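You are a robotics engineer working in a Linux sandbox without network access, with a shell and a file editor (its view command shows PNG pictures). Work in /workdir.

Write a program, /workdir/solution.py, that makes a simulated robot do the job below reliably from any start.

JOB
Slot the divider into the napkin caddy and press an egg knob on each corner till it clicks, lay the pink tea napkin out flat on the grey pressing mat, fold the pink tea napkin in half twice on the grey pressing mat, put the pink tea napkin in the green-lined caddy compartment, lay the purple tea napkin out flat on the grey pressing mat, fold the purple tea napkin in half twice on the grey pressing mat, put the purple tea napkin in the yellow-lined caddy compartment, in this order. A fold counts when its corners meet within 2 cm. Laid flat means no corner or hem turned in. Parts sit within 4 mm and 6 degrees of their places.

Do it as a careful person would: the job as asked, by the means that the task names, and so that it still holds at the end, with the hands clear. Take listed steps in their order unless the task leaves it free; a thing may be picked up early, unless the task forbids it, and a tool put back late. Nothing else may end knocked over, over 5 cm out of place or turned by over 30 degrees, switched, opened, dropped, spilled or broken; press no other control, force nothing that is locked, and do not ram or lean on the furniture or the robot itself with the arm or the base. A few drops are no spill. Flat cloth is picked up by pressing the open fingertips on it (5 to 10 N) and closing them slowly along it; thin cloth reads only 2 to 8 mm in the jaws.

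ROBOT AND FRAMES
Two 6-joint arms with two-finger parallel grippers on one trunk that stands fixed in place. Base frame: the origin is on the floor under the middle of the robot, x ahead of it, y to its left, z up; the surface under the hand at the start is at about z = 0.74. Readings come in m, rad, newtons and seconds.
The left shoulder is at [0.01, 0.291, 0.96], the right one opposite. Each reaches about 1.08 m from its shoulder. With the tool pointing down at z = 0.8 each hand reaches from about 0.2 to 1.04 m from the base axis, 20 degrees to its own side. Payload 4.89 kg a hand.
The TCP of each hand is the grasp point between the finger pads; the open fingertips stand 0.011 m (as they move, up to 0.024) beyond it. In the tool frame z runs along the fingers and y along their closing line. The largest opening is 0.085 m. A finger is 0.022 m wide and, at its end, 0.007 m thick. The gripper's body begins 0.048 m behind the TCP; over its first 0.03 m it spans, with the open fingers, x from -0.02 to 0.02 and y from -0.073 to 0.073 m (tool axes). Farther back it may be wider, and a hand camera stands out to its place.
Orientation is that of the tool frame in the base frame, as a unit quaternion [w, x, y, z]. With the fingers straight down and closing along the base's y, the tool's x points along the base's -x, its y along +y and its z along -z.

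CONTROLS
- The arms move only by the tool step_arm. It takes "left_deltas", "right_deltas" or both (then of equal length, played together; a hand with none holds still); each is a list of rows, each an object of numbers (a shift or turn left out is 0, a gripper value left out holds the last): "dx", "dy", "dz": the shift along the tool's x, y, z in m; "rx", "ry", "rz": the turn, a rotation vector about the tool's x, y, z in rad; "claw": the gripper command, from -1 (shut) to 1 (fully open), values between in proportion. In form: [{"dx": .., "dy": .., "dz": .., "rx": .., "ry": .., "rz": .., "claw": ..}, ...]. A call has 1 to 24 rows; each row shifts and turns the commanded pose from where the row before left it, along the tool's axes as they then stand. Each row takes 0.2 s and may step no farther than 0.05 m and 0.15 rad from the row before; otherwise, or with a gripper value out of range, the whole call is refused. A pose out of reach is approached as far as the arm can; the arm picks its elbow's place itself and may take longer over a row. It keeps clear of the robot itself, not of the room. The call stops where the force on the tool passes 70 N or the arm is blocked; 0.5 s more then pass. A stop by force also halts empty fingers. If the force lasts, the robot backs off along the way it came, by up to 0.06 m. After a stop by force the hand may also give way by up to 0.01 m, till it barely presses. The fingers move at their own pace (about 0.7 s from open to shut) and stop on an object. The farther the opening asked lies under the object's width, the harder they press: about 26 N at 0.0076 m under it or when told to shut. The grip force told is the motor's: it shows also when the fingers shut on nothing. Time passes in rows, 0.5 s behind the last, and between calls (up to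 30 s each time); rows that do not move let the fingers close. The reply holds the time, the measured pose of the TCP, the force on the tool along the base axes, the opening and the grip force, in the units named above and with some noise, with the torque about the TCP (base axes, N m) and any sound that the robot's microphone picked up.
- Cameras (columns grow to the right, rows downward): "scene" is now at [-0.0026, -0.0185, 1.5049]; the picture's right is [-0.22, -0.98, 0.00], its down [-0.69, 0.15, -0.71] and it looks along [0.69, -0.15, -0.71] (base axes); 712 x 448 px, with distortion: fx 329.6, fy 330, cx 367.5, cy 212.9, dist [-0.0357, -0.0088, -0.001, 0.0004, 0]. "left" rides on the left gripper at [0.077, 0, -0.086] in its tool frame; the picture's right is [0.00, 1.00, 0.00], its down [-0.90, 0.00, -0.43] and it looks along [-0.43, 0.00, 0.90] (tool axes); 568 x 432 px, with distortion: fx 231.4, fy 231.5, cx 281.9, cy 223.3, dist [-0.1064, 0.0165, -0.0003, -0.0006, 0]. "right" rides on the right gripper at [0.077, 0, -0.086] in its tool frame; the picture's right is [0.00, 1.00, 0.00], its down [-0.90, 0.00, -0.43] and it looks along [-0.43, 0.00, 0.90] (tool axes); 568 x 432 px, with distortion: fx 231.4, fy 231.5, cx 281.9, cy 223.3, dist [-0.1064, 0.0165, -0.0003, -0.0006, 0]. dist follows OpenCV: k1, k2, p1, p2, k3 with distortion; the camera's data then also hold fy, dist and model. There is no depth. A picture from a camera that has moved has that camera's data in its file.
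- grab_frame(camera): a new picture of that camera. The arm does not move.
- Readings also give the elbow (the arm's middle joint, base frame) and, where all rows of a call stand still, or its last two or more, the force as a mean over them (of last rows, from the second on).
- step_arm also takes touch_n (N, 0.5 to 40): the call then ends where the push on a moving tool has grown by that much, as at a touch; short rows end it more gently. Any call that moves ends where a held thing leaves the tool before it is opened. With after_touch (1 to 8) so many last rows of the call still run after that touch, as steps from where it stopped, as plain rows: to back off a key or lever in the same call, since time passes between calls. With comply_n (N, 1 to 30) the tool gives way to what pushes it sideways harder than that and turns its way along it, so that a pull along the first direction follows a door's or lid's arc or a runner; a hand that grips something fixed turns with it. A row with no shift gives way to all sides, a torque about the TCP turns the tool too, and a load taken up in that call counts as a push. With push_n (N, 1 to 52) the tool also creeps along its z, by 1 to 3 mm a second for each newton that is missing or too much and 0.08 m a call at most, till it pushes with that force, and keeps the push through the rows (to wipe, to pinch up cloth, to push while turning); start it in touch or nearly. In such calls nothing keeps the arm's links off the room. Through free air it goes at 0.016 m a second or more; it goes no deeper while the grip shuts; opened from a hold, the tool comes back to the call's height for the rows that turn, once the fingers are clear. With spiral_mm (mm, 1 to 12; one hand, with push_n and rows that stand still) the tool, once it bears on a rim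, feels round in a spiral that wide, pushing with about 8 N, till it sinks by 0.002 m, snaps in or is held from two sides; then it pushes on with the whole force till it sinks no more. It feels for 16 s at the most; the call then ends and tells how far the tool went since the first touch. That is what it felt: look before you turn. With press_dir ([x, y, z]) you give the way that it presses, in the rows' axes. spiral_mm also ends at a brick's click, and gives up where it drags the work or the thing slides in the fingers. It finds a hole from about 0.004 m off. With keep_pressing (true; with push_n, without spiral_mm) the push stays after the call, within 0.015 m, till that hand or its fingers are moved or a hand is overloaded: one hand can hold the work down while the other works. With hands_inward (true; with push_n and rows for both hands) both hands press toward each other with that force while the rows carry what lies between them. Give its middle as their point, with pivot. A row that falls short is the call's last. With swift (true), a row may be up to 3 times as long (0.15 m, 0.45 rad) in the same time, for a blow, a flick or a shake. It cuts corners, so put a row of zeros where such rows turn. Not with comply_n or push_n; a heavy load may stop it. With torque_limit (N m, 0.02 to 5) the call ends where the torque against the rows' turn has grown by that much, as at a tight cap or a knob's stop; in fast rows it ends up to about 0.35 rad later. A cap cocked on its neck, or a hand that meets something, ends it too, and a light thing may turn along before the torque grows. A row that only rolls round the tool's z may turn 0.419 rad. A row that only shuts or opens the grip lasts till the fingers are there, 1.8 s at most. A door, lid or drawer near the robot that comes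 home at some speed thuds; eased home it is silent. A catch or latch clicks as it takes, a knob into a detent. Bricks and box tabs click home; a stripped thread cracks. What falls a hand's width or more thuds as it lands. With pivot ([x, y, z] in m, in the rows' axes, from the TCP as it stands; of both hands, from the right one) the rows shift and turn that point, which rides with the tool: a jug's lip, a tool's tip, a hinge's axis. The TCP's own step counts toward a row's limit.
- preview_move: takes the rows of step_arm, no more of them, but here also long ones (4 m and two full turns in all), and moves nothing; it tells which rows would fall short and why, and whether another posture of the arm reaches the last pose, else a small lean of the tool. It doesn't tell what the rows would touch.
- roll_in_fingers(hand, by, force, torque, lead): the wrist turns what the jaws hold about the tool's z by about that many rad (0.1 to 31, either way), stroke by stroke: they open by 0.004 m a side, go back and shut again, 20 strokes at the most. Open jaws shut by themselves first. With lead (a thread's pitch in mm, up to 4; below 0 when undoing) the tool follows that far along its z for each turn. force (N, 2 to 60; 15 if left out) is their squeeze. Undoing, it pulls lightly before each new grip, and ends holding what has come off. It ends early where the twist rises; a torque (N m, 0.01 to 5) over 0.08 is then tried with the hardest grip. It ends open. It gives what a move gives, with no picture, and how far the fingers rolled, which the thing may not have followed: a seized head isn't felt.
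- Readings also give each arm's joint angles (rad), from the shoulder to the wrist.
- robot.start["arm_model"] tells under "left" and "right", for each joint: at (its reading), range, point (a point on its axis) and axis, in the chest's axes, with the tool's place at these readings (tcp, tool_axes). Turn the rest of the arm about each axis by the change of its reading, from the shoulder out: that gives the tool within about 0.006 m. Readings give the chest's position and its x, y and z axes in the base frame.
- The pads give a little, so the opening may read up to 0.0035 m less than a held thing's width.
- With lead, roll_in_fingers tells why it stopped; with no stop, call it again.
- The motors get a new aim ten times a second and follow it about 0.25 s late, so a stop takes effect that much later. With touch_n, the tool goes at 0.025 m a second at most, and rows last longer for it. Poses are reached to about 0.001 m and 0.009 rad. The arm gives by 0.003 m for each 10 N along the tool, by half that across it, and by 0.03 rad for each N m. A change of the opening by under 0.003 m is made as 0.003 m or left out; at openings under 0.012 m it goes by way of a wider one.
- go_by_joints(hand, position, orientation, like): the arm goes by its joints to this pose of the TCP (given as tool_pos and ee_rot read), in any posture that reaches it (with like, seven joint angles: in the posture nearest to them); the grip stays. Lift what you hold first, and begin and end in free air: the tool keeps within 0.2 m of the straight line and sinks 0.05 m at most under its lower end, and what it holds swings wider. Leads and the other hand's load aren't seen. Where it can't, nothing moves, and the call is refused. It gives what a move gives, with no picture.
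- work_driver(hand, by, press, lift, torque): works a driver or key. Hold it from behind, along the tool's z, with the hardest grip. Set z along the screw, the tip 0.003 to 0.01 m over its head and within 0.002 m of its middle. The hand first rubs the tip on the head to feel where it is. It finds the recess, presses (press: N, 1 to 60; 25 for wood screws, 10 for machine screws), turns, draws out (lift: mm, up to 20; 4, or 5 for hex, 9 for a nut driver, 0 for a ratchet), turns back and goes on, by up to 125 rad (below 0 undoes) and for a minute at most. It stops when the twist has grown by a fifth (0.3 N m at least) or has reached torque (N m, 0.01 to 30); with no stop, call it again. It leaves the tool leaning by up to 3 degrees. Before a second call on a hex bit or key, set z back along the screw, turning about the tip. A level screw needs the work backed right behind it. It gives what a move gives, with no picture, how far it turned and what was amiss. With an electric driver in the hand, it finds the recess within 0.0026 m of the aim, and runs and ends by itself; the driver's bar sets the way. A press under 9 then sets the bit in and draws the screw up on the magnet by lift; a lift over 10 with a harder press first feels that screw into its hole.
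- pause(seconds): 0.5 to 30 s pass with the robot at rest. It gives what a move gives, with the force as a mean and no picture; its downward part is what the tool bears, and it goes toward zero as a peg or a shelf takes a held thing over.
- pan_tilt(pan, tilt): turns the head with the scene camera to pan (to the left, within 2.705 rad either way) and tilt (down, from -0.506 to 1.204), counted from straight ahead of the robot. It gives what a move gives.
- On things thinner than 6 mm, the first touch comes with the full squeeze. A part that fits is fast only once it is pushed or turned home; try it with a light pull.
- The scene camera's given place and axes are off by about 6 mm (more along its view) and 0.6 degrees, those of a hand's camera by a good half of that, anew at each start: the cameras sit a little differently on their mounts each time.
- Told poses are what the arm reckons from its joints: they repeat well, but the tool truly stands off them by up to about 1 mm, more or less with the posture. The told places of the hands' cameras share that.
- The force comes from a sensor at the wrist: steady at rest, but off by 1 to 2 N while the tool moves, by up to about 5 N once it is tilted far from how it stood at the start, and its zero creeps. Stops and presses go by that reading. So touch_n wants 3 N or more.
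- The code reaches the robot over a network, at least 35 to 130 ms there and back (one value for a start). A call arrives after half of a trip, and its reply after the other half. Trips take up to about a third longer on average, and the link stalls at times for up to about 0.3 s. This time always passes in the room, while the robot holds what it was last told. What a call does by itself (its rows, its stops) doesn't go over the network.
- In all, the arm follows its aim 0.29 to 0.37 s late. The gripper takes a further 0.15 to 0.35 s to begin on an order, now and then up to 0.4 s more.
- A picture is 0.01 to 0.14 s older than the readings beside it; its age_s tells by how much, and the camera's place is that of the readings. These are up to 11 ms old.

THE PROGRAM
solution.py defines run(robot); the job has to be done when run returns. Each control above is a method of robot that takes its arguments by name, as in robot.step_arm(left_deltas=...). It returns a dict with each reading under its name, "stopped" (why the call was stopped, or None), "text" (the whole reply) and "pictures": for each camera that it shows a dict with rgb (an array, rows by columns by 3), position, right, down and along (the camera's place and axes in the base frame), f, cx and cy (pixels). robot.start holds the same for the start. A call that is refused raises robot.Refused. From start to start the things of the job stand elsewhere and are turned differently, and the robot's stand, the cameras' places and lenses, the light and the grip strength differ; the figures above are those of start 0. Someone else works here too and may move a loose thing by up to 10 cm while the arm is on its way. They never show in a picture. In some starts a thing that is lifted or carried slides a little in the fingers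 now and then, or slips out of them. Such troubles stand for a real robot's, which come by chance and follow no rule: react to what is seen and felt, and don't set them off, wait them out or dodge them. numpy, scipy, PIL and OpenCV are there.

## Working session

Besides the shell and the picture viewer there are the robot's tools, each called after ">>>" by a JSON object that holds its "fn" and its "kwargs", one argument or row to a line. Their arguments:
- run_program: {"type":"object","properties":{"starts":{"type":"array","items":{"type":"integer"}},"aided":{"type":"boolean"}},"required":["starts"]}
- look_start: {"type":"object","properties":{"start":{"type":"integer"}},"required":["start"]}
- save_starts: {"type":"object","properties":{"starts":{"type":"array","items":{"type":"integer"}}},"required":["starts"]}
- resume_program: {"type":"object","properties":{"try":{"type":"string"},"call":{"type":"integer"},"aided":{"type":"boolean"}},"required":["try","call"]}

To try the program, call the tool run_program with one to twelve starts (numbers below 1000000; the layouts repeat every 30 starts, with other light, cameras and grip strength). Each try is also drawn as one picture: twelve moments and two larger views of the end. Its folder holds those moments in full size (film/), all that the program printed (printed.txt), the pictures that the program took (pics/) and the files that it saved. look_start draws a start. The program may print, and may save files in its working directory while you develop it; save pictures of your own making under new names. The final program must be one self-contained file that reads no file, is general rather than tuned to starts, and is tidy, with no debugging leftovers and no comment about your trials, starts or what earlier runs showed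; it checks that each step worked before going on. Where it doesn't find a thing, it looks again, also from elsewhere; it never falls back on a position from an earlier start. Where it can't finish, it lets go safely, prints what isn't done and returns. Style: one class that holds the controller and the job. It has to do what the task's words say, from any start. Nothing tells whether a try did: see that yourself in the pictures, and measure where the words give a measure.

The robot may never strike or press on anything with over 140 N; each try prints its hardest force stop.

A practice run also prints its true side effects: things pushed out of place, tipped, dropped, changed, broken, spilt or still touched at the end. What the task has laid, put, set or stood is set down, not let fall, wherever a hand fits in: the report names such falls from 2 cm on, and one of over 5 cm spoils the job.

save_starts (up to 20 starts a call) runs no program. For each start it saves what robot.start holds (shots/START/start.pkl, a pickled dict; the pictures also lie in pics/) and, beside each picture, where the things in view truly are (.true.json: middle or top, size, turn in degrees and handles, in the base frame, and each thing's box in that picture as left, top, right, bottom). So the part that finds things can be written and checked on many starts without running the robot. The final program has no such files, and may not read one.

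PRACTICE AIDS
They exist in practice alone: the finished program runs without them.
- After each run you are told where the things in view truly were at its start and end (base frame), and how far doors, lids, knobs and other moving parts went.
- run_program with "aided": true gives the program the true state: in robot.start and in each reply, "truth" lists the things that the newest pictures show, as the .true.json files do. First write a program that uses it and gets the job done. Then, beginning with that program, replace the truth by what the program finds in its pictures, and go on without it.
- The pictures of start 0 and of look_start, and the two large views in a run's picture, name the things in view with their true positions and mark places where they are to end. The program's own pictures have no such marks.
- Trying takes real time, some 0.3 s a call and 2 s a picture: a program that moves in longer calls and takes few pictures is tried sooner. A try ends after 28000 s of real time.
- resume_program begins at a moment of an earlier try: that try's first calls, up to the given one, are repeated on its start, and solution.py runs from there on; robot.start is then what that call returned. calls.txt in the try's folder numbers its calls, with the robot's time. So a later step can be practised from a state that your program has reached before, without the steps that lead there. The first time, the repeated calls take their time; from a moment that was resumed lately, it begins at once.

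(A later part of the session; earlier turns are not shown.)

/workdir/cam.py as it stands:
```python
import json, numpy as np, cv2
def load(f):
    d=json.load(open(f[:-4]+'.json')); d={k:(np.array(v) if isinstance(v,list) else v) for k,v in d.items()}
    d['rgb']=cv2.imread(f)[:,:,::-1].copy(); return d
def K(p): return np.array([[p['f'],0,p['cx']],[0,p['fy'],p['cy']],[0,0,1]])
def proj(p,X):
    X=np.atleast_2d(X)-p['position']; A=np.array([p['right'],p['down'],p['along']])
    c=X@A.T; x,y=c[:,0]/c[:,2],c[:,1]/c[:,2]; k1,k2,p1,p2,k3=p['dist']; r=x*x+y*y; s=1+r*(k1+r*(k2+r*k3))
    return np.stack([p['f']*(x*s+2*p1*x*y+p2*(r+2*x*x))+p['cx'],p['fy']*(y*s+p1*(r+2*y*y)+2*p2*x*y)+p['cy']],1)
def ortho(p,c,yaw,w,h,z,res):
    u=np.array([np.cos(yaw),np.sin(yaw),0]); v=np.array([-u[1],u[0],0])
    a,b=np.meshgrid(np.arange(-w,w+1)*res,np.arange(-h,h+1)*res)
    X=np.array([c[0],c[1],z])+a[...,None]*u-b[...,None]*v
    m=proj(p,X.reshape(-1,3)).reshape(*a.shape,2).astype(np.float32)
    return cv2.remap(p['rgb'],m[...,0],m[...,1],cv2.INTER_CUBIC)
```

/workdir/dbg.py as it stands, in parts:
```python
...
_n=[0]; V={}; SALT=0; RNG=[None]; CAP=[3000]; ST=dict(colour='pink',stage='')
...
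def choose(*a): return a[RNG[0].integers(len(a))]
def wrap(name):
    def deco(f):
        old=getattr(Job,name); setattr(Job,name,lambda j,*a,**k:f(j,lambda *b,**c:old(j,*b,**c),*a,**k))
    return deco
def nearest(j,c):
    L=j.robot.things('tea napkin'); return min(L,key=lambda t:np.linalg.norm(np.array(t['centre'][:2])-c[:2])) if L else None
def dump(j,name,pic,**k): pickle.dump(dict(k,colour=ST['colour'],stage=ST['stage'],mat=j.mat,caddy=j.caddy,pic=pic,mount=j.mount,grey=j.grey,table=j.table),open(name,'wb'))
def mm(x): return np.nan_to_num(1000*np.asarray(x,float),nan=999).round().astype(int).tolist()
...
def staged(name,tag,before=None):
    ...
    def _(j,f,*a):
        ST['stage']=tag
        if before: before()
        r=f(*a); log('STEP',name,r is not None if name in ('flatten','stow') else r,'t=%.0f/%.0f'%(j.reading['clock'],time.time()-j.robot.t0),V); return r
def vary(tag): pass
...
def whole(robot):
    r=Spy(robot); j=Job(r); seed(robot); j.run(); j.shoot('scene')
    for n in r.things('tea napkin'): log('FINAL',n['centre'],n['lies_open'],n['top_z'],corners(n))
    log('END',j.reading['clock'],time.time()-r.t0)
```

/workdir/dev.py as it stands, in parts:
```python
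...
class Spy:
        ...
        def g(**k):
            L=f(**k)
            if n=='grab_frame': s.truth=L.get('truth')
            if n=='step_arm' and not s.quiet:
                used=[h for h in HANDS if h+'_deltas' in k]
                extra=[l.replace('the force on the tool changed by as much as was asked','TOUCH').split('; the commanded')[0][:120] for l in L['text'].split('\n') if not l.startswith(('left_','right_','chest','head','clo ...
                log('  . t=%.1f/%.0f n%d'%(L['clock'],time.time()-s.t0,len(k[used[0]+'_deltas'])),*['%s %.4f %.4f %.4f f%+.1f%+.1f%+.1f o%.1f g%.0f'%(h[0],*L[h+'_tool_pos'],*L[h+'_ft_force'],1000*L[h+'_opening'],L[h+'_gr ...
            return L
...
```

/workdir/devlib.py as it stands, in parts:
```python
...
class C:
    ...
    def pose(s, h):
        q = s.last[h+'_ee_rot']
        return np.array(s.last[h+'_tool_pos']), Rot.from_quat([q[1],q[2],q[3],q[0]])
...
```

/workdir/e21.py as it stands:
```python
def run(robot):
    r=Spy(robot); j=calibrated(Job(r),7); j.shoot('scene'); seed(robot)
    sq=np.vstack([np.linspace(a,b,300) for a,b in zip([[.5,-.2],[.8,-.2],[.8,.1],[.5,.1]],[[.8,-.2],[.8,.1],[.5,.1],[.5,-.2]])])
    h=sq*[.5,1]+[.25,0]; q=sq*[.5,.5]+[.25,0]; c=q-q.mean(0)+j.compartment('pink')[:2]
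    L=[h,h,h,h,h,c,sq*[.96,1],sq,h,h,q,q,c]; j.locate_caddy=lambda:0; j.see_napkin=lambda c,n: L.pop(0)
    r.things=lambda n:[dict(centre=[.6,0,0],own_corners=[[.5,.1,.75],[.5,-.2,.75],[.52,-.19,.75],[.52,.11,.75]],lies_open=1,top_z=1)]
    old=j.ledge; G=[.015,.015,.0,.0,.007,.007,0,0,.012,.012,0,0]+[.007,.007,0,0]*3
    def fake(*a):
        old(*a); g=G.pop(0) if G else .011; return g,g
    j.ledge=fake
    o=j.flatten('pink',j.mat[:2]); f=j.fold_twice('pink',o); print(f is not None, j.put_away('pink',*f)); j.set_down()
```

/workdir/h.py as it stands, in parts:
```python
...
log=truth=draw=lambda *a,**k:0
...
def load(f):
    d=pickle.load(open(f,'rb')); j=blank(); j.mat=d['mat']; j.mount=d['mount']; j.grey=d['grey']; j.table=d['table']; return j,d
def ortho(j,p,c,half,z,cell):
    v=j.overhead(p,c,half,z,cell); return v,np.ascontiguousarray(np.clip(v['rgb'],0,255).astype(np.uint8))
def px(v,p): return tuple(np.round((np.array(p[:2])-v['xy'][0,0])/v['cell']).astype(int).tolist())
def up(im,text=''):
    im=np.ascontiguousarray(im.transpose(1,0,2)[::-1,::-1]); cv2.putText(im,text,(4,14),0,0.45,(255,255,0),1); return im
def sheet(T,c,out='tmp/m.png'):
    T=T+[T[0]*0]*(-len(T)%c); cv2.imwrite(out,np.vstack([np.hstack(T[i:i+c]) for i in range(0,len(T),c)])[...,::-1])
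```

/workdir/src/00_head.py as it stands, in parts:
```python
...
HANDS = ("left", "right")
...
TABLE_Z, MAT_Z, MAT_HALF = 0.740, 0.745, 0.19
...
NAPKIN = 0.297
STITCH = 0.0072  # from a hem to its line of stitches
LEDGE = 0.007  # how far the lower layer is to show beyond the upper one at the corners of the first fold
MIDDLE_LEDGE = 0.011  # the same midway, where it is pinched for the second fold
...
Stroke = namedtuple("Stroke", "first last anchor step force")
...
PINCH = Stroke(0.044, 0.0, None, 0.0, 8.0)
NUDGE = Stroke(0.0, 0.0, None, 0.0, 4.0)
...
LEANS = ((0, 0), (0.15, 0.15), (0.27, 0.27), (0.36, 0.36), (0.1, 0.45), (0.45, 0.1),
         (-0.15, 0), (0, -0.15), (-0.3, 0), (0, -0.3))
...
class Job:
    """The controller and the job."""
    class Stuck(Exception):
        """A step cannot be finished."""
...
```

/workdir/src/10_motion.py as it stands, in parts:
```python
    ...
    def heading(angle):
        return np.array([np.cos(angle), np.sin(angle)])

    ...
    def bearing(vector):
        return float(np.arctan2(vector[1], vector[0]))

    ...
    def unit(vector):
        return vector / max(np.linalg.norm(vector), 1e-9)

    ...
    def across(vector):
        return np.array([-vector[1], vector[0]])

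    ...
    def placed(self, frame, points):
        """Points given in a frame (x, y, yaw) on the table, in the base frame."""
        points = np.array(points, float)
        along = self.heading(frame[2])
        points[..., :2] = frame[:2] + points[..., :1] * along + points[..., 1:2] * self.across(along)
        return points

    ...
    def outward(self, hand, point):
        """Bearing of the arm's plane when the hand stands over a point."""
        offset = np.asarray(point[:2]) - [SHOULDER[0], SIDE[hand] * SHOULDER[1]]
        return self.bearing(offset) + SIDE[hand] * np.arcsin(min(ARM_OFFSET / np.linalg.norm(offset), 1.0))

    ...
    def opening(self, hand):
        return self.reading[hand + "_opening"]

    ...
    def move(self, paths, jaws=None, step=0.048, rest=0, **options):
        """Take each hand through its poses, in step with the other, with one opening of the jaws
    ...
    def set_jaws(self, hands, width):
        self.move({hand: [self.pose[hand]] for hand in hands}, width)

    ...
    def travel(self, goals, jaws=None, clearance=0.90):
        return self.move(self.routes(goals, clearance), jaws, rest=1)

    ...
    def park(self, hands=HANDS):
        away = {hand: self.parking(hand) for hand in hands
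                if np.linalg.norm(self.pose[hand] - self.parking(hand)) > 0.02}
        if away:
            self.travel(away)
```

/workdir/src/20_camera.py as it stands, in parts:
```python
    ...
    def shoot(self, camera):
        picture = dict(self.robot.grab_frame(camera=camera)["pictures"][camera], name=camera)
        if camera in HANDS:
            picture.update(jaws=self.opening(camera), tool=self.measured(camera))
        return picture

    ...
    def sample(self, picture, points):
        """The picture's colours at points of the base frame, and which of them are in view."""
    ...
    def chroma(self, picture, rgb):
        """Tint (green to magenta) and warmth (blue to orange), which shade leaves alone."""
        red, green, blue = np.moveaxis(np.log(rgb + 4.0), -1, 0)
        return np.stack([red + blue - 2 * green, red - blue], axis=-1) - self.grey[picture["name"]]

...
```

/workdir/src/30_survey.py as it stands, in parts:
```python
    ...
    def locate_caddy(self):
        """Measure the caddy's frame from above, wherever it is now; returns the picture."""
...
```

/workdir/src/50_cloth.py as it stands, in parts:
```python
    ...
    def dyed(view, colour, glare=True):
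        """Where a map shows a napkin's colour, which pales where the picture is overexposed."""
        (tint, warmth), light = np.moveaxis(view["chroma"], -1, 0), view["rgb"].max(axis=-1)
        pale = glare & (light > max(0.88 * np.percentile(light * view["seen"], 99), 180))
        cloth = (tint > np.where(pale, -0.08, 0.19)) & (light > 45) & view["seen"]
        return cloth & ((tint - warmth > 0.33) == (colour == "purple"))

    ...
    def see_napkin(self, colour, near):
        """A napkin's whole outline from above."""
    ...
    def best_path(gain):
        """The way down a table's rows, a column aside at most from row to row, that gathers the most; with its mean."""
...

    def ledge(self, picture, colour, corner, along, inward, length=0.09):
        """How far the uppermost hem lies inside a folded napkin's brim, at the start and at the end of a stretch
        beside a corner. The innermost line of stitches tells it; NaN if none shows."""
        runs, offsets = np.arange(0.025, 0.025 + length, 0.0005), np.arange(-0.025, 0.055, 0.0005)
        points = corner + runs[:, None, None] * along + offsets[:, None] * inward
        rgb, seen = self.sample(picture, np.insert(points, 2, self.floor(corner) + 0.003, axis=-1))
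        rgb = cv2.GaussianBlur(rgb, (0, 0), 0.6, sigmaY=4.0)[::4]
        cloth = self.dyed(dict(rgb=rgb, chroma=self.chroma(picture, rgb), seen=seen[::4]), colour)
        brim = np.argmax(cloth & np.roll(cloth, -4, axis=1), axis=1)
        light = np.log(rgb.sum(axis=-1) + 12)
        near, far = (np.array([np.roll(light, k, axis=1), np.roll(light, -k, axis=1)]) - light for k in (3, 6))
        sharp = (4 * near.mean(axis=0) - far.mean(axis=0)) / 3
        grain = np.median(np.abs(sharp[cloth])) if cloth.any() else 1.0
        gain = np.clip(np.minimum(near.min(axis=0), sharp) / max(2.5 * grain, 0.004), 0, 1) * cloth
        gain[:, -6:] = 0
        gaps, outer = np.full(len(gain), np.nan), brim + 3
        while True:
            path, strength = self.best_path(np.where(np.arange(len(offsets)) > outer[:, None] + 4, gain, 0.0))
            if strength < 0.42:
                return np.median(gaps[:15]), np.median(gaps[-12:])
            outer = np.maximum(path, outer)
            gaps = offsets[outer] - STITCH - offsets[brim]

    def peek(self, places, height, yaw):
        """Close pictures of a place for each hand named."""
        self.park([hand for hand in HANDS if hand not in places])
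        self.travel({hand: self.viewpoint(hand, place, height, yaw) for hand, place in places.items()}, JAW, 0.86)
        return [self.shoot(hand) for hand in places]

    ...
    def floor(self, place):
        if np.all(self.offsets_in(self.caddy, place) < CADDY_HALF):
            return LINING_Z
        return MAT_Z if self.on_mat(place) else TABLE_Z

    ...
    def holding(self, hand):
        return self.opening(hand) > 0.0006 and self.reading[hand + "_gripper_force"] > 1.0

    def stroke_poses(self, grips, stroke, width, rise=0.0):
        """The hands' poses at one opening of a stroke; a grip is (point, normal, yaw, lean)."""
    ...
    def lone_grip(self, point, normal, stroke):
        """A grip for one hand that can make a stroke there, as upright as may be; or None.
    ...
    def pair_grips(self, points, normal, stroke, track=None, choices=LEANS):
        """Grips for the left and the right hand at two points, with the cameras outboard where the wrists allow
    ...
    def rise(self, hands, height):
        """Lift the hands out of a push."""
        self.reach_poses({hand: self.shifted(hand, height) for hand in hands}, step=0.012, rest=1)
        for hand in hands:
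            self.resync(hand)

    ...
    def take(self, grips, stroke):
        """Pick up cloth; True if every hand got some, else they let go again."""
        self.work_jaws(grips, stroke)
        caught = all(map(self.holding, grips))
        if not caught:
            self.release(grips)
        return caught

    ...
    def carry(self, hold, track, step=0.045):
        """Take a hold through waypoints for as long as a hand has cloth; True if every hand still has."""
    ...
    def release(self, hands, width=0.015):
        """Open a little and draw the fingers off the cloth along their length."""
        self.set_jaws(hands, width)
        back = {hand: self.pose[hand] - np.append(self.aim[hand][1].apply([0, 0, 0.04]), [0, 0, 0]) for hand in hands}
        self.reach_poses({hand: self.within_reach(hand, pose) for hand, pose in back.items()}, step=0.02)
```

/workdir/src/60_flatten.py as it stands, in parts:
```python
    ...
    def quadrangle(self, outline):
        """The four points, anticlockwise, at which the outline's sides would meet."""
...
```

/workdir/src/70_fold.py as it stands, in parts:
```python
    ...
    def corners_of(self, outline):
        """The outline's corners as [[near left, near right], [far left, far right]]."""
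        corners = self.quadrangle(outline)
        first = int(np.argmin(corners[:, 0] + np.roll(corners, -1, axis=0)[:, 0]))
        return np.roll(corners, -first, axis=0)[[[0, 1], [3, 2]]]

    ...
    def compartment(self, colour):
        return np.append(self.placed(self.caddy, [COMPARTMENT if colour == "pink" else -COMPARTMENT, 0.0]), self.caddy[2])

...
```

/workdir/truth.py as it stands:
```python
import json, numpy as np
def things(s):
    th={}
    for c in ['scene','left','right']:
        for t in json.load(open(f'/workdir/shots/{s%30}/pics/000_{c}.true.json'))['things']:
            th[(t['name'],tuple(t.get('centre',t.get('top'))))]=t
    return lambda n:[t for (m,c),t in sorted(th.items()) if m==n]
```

View /workdir/tmp/m.png

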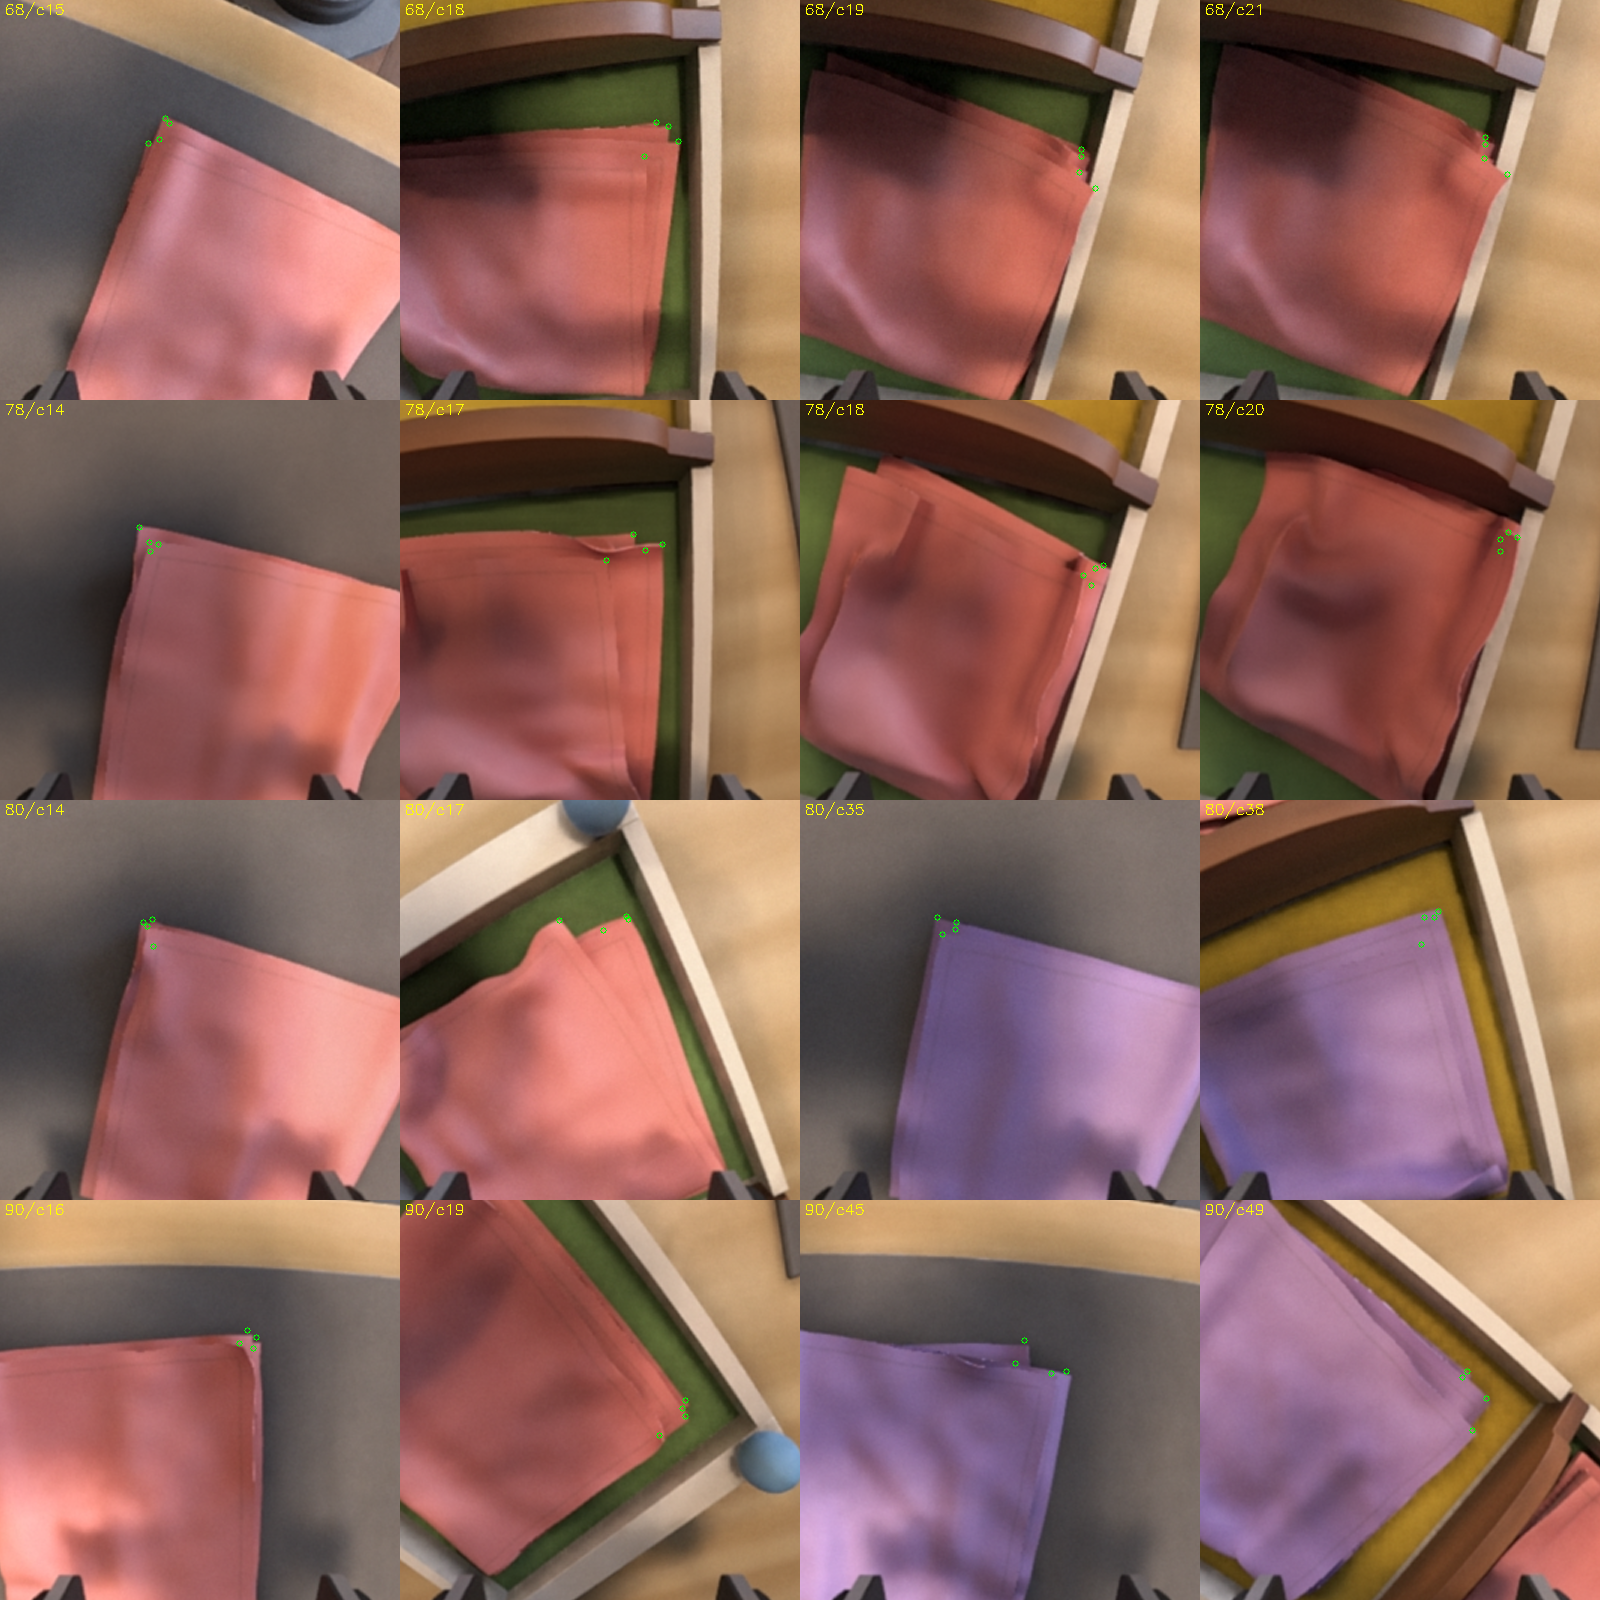

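```bash
cd /workdir && cat > t35.py <<'E'
from h import *
import re
T=[]
for r in sorted(glob.glob('runs/%s_start*'%sys.argv[1])):
    L=[l for l in open(r+'/log.txt') if not l.startswith('  . ')]
    for i,l in enumerate(L):
        if l.startswith('STEP fold_second') and 'None' not in l:
            pk=int([x for x in L[:i] if x.startswith('PEEK')][-1].split()[1]); G=eval(re.search(r'\{.*',[x for x in L[:i] if x.startswith('PRESS')][-1]).group(0))
            w=eval(re.search(r'\{.*',l).group(0))['w']; g=min(G.values(),key=lambda g:g[0]); m=re.search(r'FOUR (\d+) (.*)',L[i+1])
            if m: C=np.array(eval(m.group(2)),float); F=np.linalg.norm(C[:,None,:2]-C[:,:2],axis=2).max()
            else: F=99
            j,d=load(r+'/c%02d.pkl'%pk); v,im=ortho(j,d['pic'],np.array(g[:2]),0.05,MAT_Z+.001,0.0004)
            f=im.astype(np.float32); im=np.ascontiguousarray(np.clip(f+2.0*(f-cv2.GaussianBlur(f,(0,0),6)),0,255).astype(np.uint8))
            h=j.heading(g[2]); c=np.array(g[:2])-np.sign(g[3])*h*.011*np.cos(g[3])
            for s in (1,-1): cv2.line(im,px(v,c+s*j.across(h)*w/2),px(v,c+s*j.across(h)*(w/2+.007)),(0,255,255),1)
            T.append((F,up(im,'%s/%d F%d %s'%(r[-2:],pk,F,re.findall(r'\(([-\d.]+),',[x for x in L[:i] if x.startswith('BITE')][-1])))[:200]))
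sheet([t for _,t in sorted(T,key=lambda t:t[0])],6)
E
python3 t35.py 053
```

```text
(no output)
```

View /workdir/tmp/m.png

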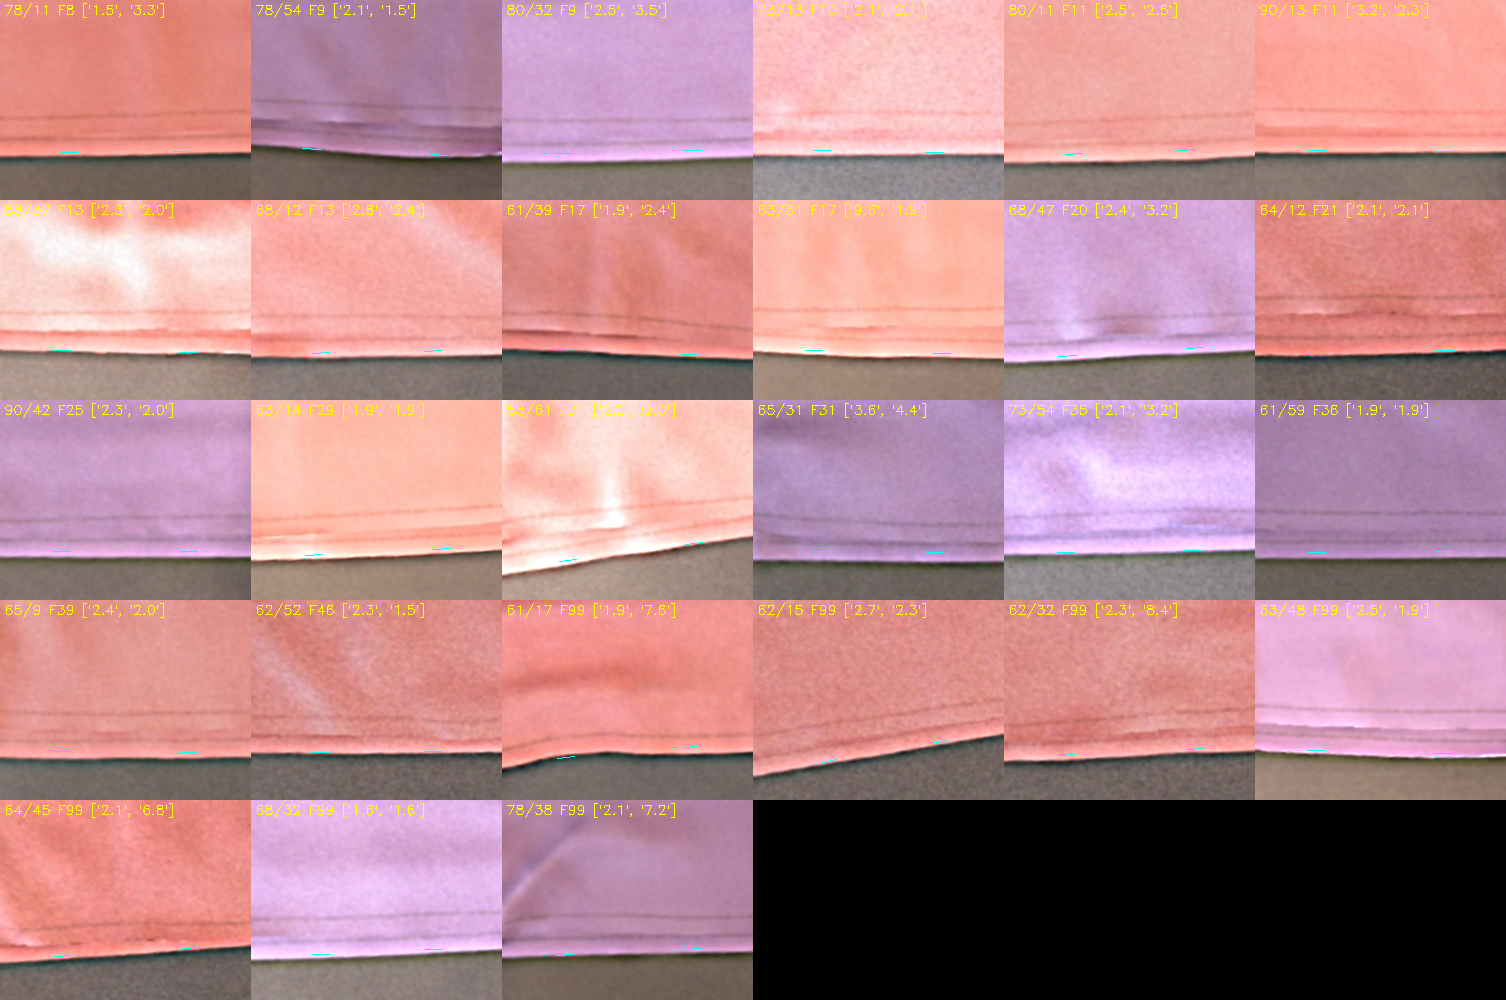

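```bash
cd /workdir && awk '/^STEP flatten/{n++} n==1' runs/053_start80/log.txt | head -120 | cut -c1-150 | grep -v LEDGE
```

```text
STEP flatten True t=420/812 {}
  . t=423.5/816 n14 r 0.4618 -0.5594 1.0808 f+0.3+0.4+0.7 o85.3 g0  
  . t=429.1/823 n20 l 0.5782 0.0240 0.8366 f+0.8+0.1-0.6 o46.0 g0 r 0.5919 -0.2394 0.8370 f+0.5+0.1+0.5 o44.5 g0  
  . t=430.7/825 n4 l 0.5791 0.0246 0.7690 f+0.2-0.3+0.3 o46.0 g0 r 0.5921 -0.2402 0.7691 f+0.6-0.1+0.3 o44.5 g0  
  . t=432.7/833 n3 l 0.5792 0.0246 0.7680 f+0.6+0.4+9.0 o43.5 g2 r 0.5921 -0.2400 0.7677 f-0.3-0.3+9.9 o44.7 g2 {'push_n': 8.0} 
PRESS True [44, 0] {'l': [0.578, 0.024, -1.52, 0.0], 'r': [0.592, -0.24, 1.621, 0.0]}
  . t=437.9/857 n8 l 0.5790 0.0243 0.7705 f-1.6-0.9+6.5 o9.2 g30 r 0.5922 -0.2399 0.7703 f+0.9-1.0+9.2 o2.0 g32 {'push_n': 8.0} 
  . t=439.3/863 n3 l 0.5782 0.0244 0.7859 f-0.6-0.1-0.7 o9.2 g29 r 0.5916 -0.2396 0.7843 f+0.4+0.3-0.3 o2.0 g32  
BITE fold1 True 2 pinch 44 [(9.2, 29), (2.0, 32)]
  . t=442.7/881 n13 l 0.3267 0.0256 0.8138 f+0.0-0.1-0.3 o9.2 g29 r 0.3259 -0.2404 0.8149 f+0.3-0.1+0.6 o2.0 g32  
  . t=445.6/901 n11 l 0.6403 0.0250 0.7773 f-0.5-0.1-0.5 o9.2 g29 r 0.6399 -0.2406 0.7786 f+0.3+0.1+0.7 o2.0 g32  
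  . t=447.0/907 n1 l 0.6402 0.0249 0.7773 f-0.3+0.0-0.2 o15.2 g0 r 0.6399 -0.2406 0.7785 f+0.3-0.4+0.3 o15.2 g0  
  . t=448.2/912 n2 l 0.6398 0.0249 0.8177 f-0.2-0.2-1.2 o15.2 g0 r 0.6398 -0.2407 0.8187 f+0.7+0.4+0.1 o15.2 g0  
STEP fold_first left t=448/912 {'w': 0.044, 'tilt': 0.0, 'ledge': 0.009}
  . t=452.4/916 n17 l 0.4620 0.5592 1.0809 f+0.4-0.7-0.9 o15.2 g0  
  . t=455.7/920 n13 r 0.6658 -0.0880 1.0689 f+0.8+0.0-0.2 o85.3 g0  
SEE 7 pink fold1 0.52 0.5 box [308, 154] top 0.763 PAIRS [[5, 10, 3], [-9, -9, 3]]
  . t=461.2/928 n18 l 0.5839 0.0103 0.8078 f-0.5-0.5-0.1 o84.8 g0 r 0.5912 -0.2270 0.8087 f+1.1+0.0+0.9 o85.3 g0  
PEEK 9 square PAIRS [[5, 10, 3], [-9, -9, 3]]
NUDGE 2 [[3, -7], [4, -7]]
  . t=466.1/936 n19 l 0.5389 0.0221 0.8380 f+0.1+0.0-0.3 o0.0 g25 r 0.5465 -0.2356 0.8393 f+0.6-0.4+0.5 o0.0 g26  
  . t=467.6/939 n4 l 0.5384 0.0221 0.7709 f+0.1-0.7+1.6 o0.0 g25 r 0.5464 -0.2356 0.7713 f+1.0+0.2+0.9 o0.0 g26  
  . t=469.0/945 n3 l 0.5384 0.0221 0.7707 f-0.5-0.5+4.6 o0.0 g25 r 0.5465 -0.2356 0.7706 f+0.9-0.2+3.2 o0.0 g26 {'push_n': 4.0} 
PRESS True [0, 0] {'l': [0.538, 0.022, -1.538, 0.0], 'r': [0.546, -0.236, 1.603, 0.0]}
  . t=470.6/955 n4 l 0.5417 0.0159 0.7706 f-0.9+1.1+2.9 o0.0 g26 r 0.5501 -0.2425 0.7709 f-0.2+1.3+3.8 o0.0 g26  
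  . t=471.9/960 n3 l 0.5416 0.0150 0.7869 f-0.2-0.5-1.3 o0.0 g26 r 0.5500 -0.2431 0.7871 f+0.6+0.0+0.2 o0.0 g26  
  . t=476.9/966 n21 l 0.5838 0.0099 0.7979 f-0.3-0.7+0.2 o85.3 g0 r 0.5917 -0.2266 0.7972 f+1.1+0.2+0.5 o85.3 g0  
PEEK 11 square PAIRS [[10, 5, 4], [-8, -4, 0]]
STEP square_up True t=477/968 {'w': 0.044, 'tilt': 0.0, 'ledge': 0.009}
  . t=481.6/972 n18 l 0.4616 0.5608 1.0789 f-0.5-0.5-0.8 o85.3 g0  
  . t=484.3/976 n10 r 0.6436 -0.0878 1.0689 f+0.9-0.1+0.4 o85.3 g0  
SEE 12 pink square 0.52 0.5 box [307, 155] top 0.764 PAIRS [[10, 5, 4], [-8, -4, 0]]
  . t=488.2/981 n14 r 0.4610 -0.5592 1.0805 f+0.5+0.5+0.5 o85.3 g0  
  . t=494.6/989 n24 l 0.6920 0.0340 0.8506 f-0.7-0.8-0.3 o37.5 g0 r 0.4635 -0.2489 0.8499 f+0.0+0.1+0.8 o38.0 g0  
  . t=496.5/991 n6 l 0.6512 -0.1100 0.8406 f-0.6-0.6-0.4 o37.5 g0 r 0.5129 -0.1130 0.8401 f+0.5-0.3+0.1 o38.0 g0  
  . t=498.1/994 n4 l 0.6513 -0.1104 0.7730 f-0.8-0.5-0.4 o37.5 g0 r 0.5134 -0.1130 0.7722 f+0.3+0.2+0.9 o38.0 g0  
  . t=499.4/999 n3 l 0.6502 -0.1100 0.7706 f-0.9-0.1+11.6 o38.5 g2 r 0.5137 -0.1132 0.7707 f-3.1-1.0+9.7 o38.5 g1 {'push_n': 8.0} 
PRESS True [38, 0] {'l': [0.645, -0.11, -3.108, 0.27], 'r': [0.52, -0.114, 0.034, 0.27]}
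  . t=507.8/1041 n7 l 0.6500 -0.1103 0.7717 f-0.1-0.3+9.5 o2.5 g32 r 0.5144 -0.1140 0.7719 f-1.1-1.2+7.6 o5.3 g5 {'push_n': 8.0} 
  . t=509.9/1063 n3 l 0.6498 -0.1102 0.7851 f-1.0-0.5-0.9 o2.5 g32 r 0.5142 -0.1140 0.7868 f+0.3+0.0+0.0 o2.5 g31  
BITE fold2 True 2 pinch 38 [(2.5, 32), (2.5, 31)]
  . t=514.0/1103 n17 l 0.3262 -0.0386 0.8136 f-0.7+0.1-0.1 o2.5 g32 r 0.3256 -0.1760 0.8128 f+0.6-0.2+0.3 o2.5 g32  
  . t=517.0/1130 n11 l 0.6399 -0.0382 0.7785 f-0.6+0.2+0.6 o2.5 g32 r 0.6401 -0.1756 0.7783 f-0.3+0.1+3.1 o2.5 g32  
  . t=518.3/1139 n1 l 0.6398 -0.0385 0.7776 f-0.2-0.2-0.1 o15.2 g0 r 0.6401 -0.1760 0.7770 f+0.4+0.3+0.3 o14.5 g0  
  . t=519.5/1146 n2 l 0.6396 -0.0283 0.8164 f-0.7+0.5-1.0 o15.2 g0 r 0.6396 -0.1869 0.8154 f+0.4+0.2+0.2 o14.5 g0  
STEP fold_second left t=520/1146 {'w': 0.038, 'tilt': 0.0, 'ledge': 0.009}
  . t=523.9/1151 n18 l 0.4605 0.5593 1.0814 f-0.2-0.6-0.7 o15.2 g0  
  . t=527.2/1154 n13 r 0.6435 -0.0898 1.0684 f+1.1-0.2-0.1 o85.3 g0  
SEE 13 pink fold2 0.27 0.26 box [160, 157] top 0.762 FOUR 12 [[-5, 0, -2], [6, 3, -5], [0, 0, 6], [-2, -3, 1]]
  . t=529.8/1158 n8 r 0.6020 -0.1310 0.8234 f+0.7+0.3+0.8 o85.3 g0  
PEEK 14 fold2 FOUR 12 [[-5, 0, -2], [6, 3, -5], [0, 0, 6], [-2, -3, 1]]
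STEP close_corner fold2 True
  . t=533.5/1162 n14 r 0.6461 -0.4482 0.9470 f+0.5+0.4+0.3 o85.3 g0  
  . t=537.2/1167 n13 r 0.6435 -0.0867 1.0686 f+0.8-0.3+0.5 o85.3 g0  
SEE 15 pink fold2 0.27 0.26 box [160, 157] top 0.762 FOUR 12 [[-5, 0, -2], [6, 3, -5], [0, 0, 6], [-2, -3, 1]]
  . t=541.6/1173 n13 r 0.6472 -0.1095 0.8369 f+0.7-0.2+0.8 o50.5 g0  
  . t=543.1/1176 n4 r 0.6471 -0.1093 0.7690 f+0.7-0.2+0.7 o50.5 g0  
  . t=544.5/1182 n3 r 0.6478 -0.1091 0.7669 f+0.8-1.2+9.5 o51.2 g2 {'push_n': 10.0} 
PRESS True [50, 0] {'r': [0.659, -0.11, 1.584, 0.0]}
  . t=549.9/1215 n23 r 0.6257 -0.1096 0.7704 f+5.4-0.1+9.1 o8.0 g28  
  . t=551.2/1223 n3 r 0.6232 -0.1101 0.7839 f+0.7-0.1+0.2 o7.3 g26  
BITE stow True 1 plough 50 [(7.3, 26)]
  . t=556.0/1253 n20 r 0.5452 -0.3815 0.9406 f+0.7+0.2+0.3 o2.5 g11  
  . t=559.5/1279 n14 r 0.5564 -0.5607 0.7900 f+0.4-0.2+1.2 o2.5 g11  
  . t=560.9/1287 n1 r 0.5565 -0.5607 0.7899 f+0.3-0.1+1.0 o15.5 g0  
  . t=562.0/1293 n2 r 0.5563 -0.5608 0.8296 f+0.3-0.1+0.0 o15.5 g0  
STEP stow True t=562/1293 {'w': 0.038, 'tilt': 0.0, 'ledge': 0.009}
  . t=564.4/1296 n8 r 0.6103 -0.5445 1.0713 f+0.4-0.1+0.3 o85.3 g0  
SEE 16 pink stow 0.26 0.27 box [161, 158] top 0.771 FOUR 31 [[1, 11, -3], [2, -2, -6], [-8, -18, 4], [4, 10, 4]]
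  . t=567.0/1300 n8 r 0.5750 -0.4974 0.8263 f+1.0+0.0+0.6 o85.3 g0  
PEEK 17 stow FOUR 31 [[1, 11, -3], [2, -2, -6], [-8, -18, 4], [4, 10, 4]]
NUDGE 1 [[-2, 40]]
  . t=568.9/1303 n5 r 0.5039 -0.5042 0.8441 f+0.8+0.0+0.6 o0.0 g26  
  . t=570.5/1307 n4 r 0.5039 -0.5045 0.7757 f+0.7-0.4+0.8 o0.0 g26  
  . t=571.8/1314 n3 r 0.5042 -0.5042 0.7749 f+0.7-0.3+2.6 o0.0 g26 {'push_n': 4.0} 
PRESS True [0, 0] {'r': [0.505, -0.505, -0.489, 0.0]}
  . t=575.6/1337 n15 r 0.5020 -0.4637 0.7748 f+0.7-1.6+2.9 o0.0 g26  
  . t=577.0/1344 n3 r 0.5019 -0.4635 0.7922 f+0.5-0.1+0.0 o0.0 g26  
  . t=579.1/1346 n7 r 0.5810 -0.4796 0.8237 f+0.9-0.4+0.9 o85.3 g0  
PEEK 18 stow FOUR 27 [[5, 2, 0], [1, 2, -15], [-13, -5, 4], [8, 2, 12]]
NUDGE 1 [[-1, 11]]
  . t=581.3/1350 n6 r 0.5051 -0.4752 0.8424 f+0.8-0.2+0.4 o0.0 g26  
  . t=582.9/1354 n4 r 0.5059 -0.4751 0.7748 f+0.2-0.1+2.6 o0.0 g26  
  . t=584.2/1362 n3 r 0.5058 -0.4751 0.7747 f+0.6-0.1+3.2 o0.0 g26 {'push_n': 4.0} 
PRESS True [0, 0] {'r': [0.505, -0.476, -0.428, 0.0]}
  . t=586.0/1373 n5 r 0.5049 -0.4641 0.7748 f+0.5-1.3+3.5 o0.0 g26  
  . t=587.3/1378 n3 r 0.5047 -0.4640 0.7910 f+0.5+0.0-0.3 o0.0 g26  
  . t=589.3/1380 n6 r 0.5758 -0.4987 0.8238 f+0.5+0.0+0.9 o85.3 g0  
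PEEK 19 stow FOUR 31 [[2, 0, -4], [1, 0, -18], [-12, -2, 9], [10, 2, 12]]
NUDGE 1 [[0, 7]]
  . t=591.2/1383 n5 r 0.5048 -0.4724 0.8426 f+0.9-0.4+0.3 o0.0 g24  
  . t=592.8/1387 n4 r 0.5048 -0.4717 0.7751 f+1.3-0.4+1.5 o0.0 g23  
  . t=594.1/1396 n3 r 0.5049 -0.4718 0.7747 f+1.1-0.3+3.5 o0.0 g23 {'push_n': 4.0} 
PRESS True [0, 0] {'r': [0.505, -0.472, -0.42, 0.0]}
  . t=595.7/1406 n4 r 0.5047 -0.4646 0.7745 f+1.1-1.6+3.4 o0.0 g24  
  . t=597.0/1412 n3 r 0.5048 -0.4642 0.7912 f+0.7+0.0-0.4 o0.0 g23  
  . t=599.2/1415 n7 r 0.5807 -0.4805 0.8247 f+0.6+0.1+0.5 o85.3 g0  
PEEK 20 stow FOUR 36 [[-2, -2, -9], [-1, -2, -20], [-11, 1, 14], [13, 3, 14]]
STEP close_corner stow True
  . t=601.9/1419 n9 r 0.4591 -0.5601 1.0807 f+0.9+0.0+0.0 o85.3 g0  
  . t=606.7/1425 n13 l 0.7588 0.2317 1.0695 f-0.4-0.6-0.4 o85.3 g0  
SEE 21 purple flat 0.18 0.21 box [214, 134] top 0.812 Z [6, -4, -4, 8]
```

```bash
cd /workdir && cp -r src src_053 && python3 - <<'E'
import re
s=open('src/50_cloth.py').read()
a=s.index('    def ledge(self'); b=s.index('    def peek(')
new='''    def hem_lines(self, picture, colour, origin, along, inward, length):
        """How far inward of a line a folded napkin's brim and its uppermost hem run, every 2 mm of a stretch.
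        The innermost line of stitches tells the hem; NaN if none shows."""
        runs, offsets = np.arange(0.0, length, 0.0005), np.arange(-0.025, 0.055, 0.0005)
        points = origin + runs[:, None, None] * along + offsets[:, None] * inward
        rgb, seen = self.sample(picture, np.insert(points, 2, self.floor(origin) + 0.002, axis=-1))
        rgb = cv2.GaussianBlur(rgb, (0, 0), 0.6, sigmaY=4.0)[::4]
        cloth = self.dyed(dict(rgb=rgb, chroma=self.chroma(picture, rgb), seen=seen[::4]), colour)
        brim = np.argmax(cloth & np.roll(cloth, -4, axis=1), axis=1)
        light = np.log(rgb.sum(axis=-1) + 12)
        near, far = (np.array([np.roll(light, k, axis=1), np.roll(light, -k, axis=1)]) - light for k in (3, 6))
        sharp = (4 * near.mean(axis=0) - far.mean(axis=0)) / 3
        grain = np.median(np.abs(sharp[cloth])) if cloth.any() else 1.0
        gain = np.clip(np.minimum(near.min(axis=0), sharp) / max(2.5 * grain, 0.004), 0, 1) * cloth
        gain[:, -6:] = 0
        hem, outer = np.full(len(gain), np.nan), brim + 3
        while True:
            path, strength = self.best_path(np.where(np.arange(len(offsets)) > outer[:, None] + 4, gain, 0.0))
            if strength < 0.42:
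                return offsets[brim], hem
            outer = np.maximum(path, outer)
            hem = offsets[outer] - STITCH

    def ledge(self, picture, colour, corner, along, inward, length=0.09):
        """How far the uppermost hem lies inside the brim, at the start and the end of a stretch beside a corner."""
        brim, hem = self.hem_lines(picture, colour, corner + 0.025 * along, along, inward, length)
        return np.median((hem - brim)[:15]), np.median((hem - brim)[-12:])

'''
open('src/50_cloth.py','w').write(s[:a]+new+s[b:])
E
cat > e31.py <<'E'
CAP[0]=2300; LEDGE=.008; MIDDLE_LEDGE=.009
def snap(j,tag,*hands):
    for h in hands:
        p=j.shoot(h); _n[0]+=1; n=nearest(j,j.pose[h]); dump(j,'p%02d.pkl'%_n[0],p,nap=n,tag=tag)
        cv2.imwrite('p%02d_%s.png'%(_n[0],tag),p['rgb'][...,::-1])
    log('SNAP',_n[0],tag,[(round(1000*j.opening(h),1),round(j.reading[h+'_gripper_force'])) for h in hands],n and mm(np.array(n['own_corners'])-np.mean(n['own_corners'],0)))
def fold_second(j,outline):
    ST['stage']='fold2'; colour=ST['colour']
    V.clear(); V.update(w=choose(.044,.058),re=choose(0,1),tilt=choose(.2,.45)); stroke=PINCH._replace(first=V['w'])
    near,far=j.corners_of(outline); ahead=j.across(j.unit(near[1]-near[0])); left=j.across(ahead)
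    hem=j.brim(outline,near.mean(0),-ahead); spine=j.brim(outline,hem+(far.mean(0)-hem)@ahead*ahead,ahead)
    def plan(ends):
        x=np.clip(0.64,j.mat[0]-0.02,j.mat[0]+0.13)
        for hand,points in zip(HANDS,(ends,ends[::-1])):
            turn=j.wrap(np.pi/2-j.bearing(points[0]-points[1]))
            track=partial(j.drag_track,turn=turn,length=NAPKIN/2,x=x,y=j.mat[1],tilt=V['tilt'])
            grips=j.pair_grips(points,j.across(j.unit(points[0]-points[1])),stroke,track,[l for l in LEANS if min(l)>.2])
            if grips and abs(turn)<2: return hand,grips,track
        raise j.Stuck('noplan')
    S,grips,track=plan([spine-.0155*ahead,hem+.017*ahead]); H=HANDS[S=='left']
    p,=j.peek({H:hem+.01*ahead},.15,j.bearing(ahead))
    b,u=j.hem_lines(p,colour,hem-.04*left,left,ahead,.08); u=np.where(np.isnan(u),b+.008,u)
    c=np.maximum(u-.004,(b+u)/2); pick=np.r_[3:12,28:37]; d=np.median(c[pick])
    log('HEM',mm(b[3::4]),mm(u[3::4]),'contact',mm(d),mm(np.median(b[pick])),mm(np.median(u[pick])))
    S,grips,track=plan([spine-.0155*ahead,hem+(d+.0106-.0008)*ahead]); H=HANDS[S=='left']
    j.park()
    if not j.take(grips,stroke): return None
    snap(j,'pinch',H,S)
    if V['re']:
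        top=j.pose[H].copy(); low=top-[0,0,.008,0,0,0]; j.move({H:[low]}); j.set_jaws([H],.022)
        low=low+[*(.008*ahead),-.006,0,0,0]; j.move({H:[low]},step=.006,rest=1); j.set_jaws([H],0.); j.move({H:[top+[*(.008*ahead),0,0,0,0]]},rest=1)
        g=grips[H]; grips[H]=(g[0]+.008*ahead,*g[1:]); snap(j,'regrip',H)
    middle,hold=j.hold(grips,stroke); T=track(middle)
    j.carry(hold,T[:3]); snap(j,'hang',H)
    j.carry(hold,T[3:4]); j.carry(hold,T[4:],.035); snap(j,'laid',H)
    j.release(hold); log('STEP fold_second',S,'t=%.0f/%.0f'%(j.reading['clock'],time.time()-j.robot.t0),V); return S
Job.fold_second=fold_second
def close_corner(j,colour,outline,toward):
    C=j.quadrangle(outline); i=int(np.argmax(C@toward)); corner=C[i]; ways=np.array([j.unit(C[i-s]-corner) for s in (1,3)])
    hand='left' if corner[1]>0 else 'right'; place=corner+.035*ways.sum(0)
    p,=j.peek({hand:place},.175,j.outward(hand,place))
    g=np.array([j.ledge(p,colour,corner,a,n)[0] for n,a in (ways,ways[::-1])])
    n=nearest(j,corner); Z=np.array(n['own_corners'])
    if ST['stage']=='fold2' and np.ptp(Z[:,2])>.010:
        k=Z[:,2].argmax(); out=-j.unit(ways.sum(0)); grips=j.lone_grip(Z[k,:2]-.003*out,out,NUDGE)
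        if grips:
            h=next(iter(grips)); end=j.stroke_poses(grips,NUDGE,0,.004)[h]
            j.travel({h:end+[*(-.022*out),.05,0,0,0]},0.,.84); j.move({h:[end+[*(-.022*out),.010,0,0,0],end]},step=.008)
            j.move({h:[j.pose[h]]},rest=4,push_n=8.); j.rise([h],.02); log('PAT'); j.peek({hand:place},.175,j.outward(hand,place))
    return True
Job.close_corner=close_corner
def stow(j,colour,outline):
    ST['stage']='stow'; V.clear(); V.update(step=choose(.003,.0012),w=choose(.05,.05,.04)); K=Stroke(V['w'],0.,.012-V['w'],V['step'],10.)
    far=j.corners_of(outline)[1]; normal=j.across(j.unit(far[1]-far[0]))
    grips={'right':(j.brim(outline,far.mean(0),normal),normal,j.bearing(normal)+np.pi/2,0.)}
    if not j.take(grips,K): return None
    snap(j,'plough','right')
    middle,hold=j.hold(grips,K); centre,inward=j.compartment(colour)[:2],j.wrap(j.caddy[2],np.pi)-np.pi/2
    turn,end=j.wrap(inward-j.bearing(normal)),.082+K.anchor
    descent=((-0.135,0.17),(-0.125,0.13),(-0.06,0.085),(0.03,0.05),(end+0.008,0.03),(end,0.018))
    T=[(*middle,.05,0.),(*(middle-.03*normal),.17,0.)]+[(*(centre+w*j.heading(inward)),r,turn) for w,r in descent]
    j.carry(hold,T[:3],.03); snap(j,'shang','right'); j.carry(hold,T[3:],.025); snap(j,'slaid','right'); j.release(hold)
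    log('STEP stow True t=%.0f/%.0f'%(j.reading['clock'],time.time()-j.robot.t0),V,'turn %.2f'%turn); return turn
Job.stow=stow
def put_away(j,colour,outline,toward):
    j.locate_caddy(); outline=j.see_napkin(colour,outline.mean(0)); turn=j.stow(colour,outline)
    if turn is not None:
        outline=j.see_napkin(colour,j.compartment(colour)[:2]); j.close_corner(colour,outline,j.placed(np.array([0,0,turn]),toward))
    return True
Job.put_away=put_away
def run(robot): whole(robot)
E
sed -e 's/^    o=j.flatten.*/    j.flatten("pink",j.mat[:2]); f=j.fold_twice("pink",sq); print(f is not None, j.put_away("pink",*f))/' e21.py > tmp/e21b.py; ./build.sh e31.py tmp/e21b.py && python3 fake.py 7;  grep -v '^  \. ' /tmp/log.txt | cut -c1-160 | tail -18; ./build.sh e31.py
```

```text
True True
PRESS True [44, 0] {'l': [0.635, -0.05, -3.142, 0.27], 'r': [0.489, -0.05, 0.0, 0.27]}
BITE fold2 True 2 pinch 44 [(2.0, 30), (2.0, 30)]
SNAP 7 pinch [(2.0, 30), (2.0, 30)] [[-10, 145, 0], [-10, -155, 0], [10, -145, 0], [10, 155, 0]]
SNAP 8 hang [(2.0, 30)] [[-10, 145, 0], [-10, -155, 0], [10, -145, 0], [10, 155, 0]]
SNAP 9 laid [(2.0, 30)] [[-10, 145, 0], [-10, -155, 0], [10, -145, 0], [10, 155, 0]]
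STEP fold_second left t=0/1 {'w': 0.044, 're': 0, 'tilt': 0.45}
PEEK 10 fold2 PAIRS [[20, 10, 0], [20, 10, 0]]
LEDGE [999, 999] [0.5, -0.10000000149011612, 1.0, -0.0, 0.0, 1.0]
LEDGE [999, 999] [0.5, -0.10000000149011612, 0.0, 1.0, 1.0, -0.0]
PRESS True [50, 0] {'r': [0.65, -0.025, 1.571, 0.0]}
BITE stow True 1 plough 50 [(2.0, 30)]
SNAP 11 plough [(2.0, 30)] [[-10, 145, 0], [-10, -155, 0], [10, -145, 0], [10, 155, 0]]
SNAP 12 shang [(2.0, 30)] [[-10, 145, 0], [-10, -155, 0], [10, -145, 0], [10, 155, 0]]
SNAP 13 slaid [(2.0, 30)] [[-10, 145, 0], [-10, -155, 0], [10, -145, 0], [10, 155, 0]]
STEP stow True t=0/1 {'step': 0.0012, 'w': 0.05} turn -1.34
PEEK 14 stow PAIRS [[20, 10, 0], [20, 10, 0]]
LEDGE [999, 999] [0.7231000065803528, -0.3102000057697296, 0.0, -1.0, 1.0, -0.0]
LEDGE [999, 999] [0.7231000065803528, -0.3102000057697296, 1.0, -0.0, 0.0, -1.0]
```

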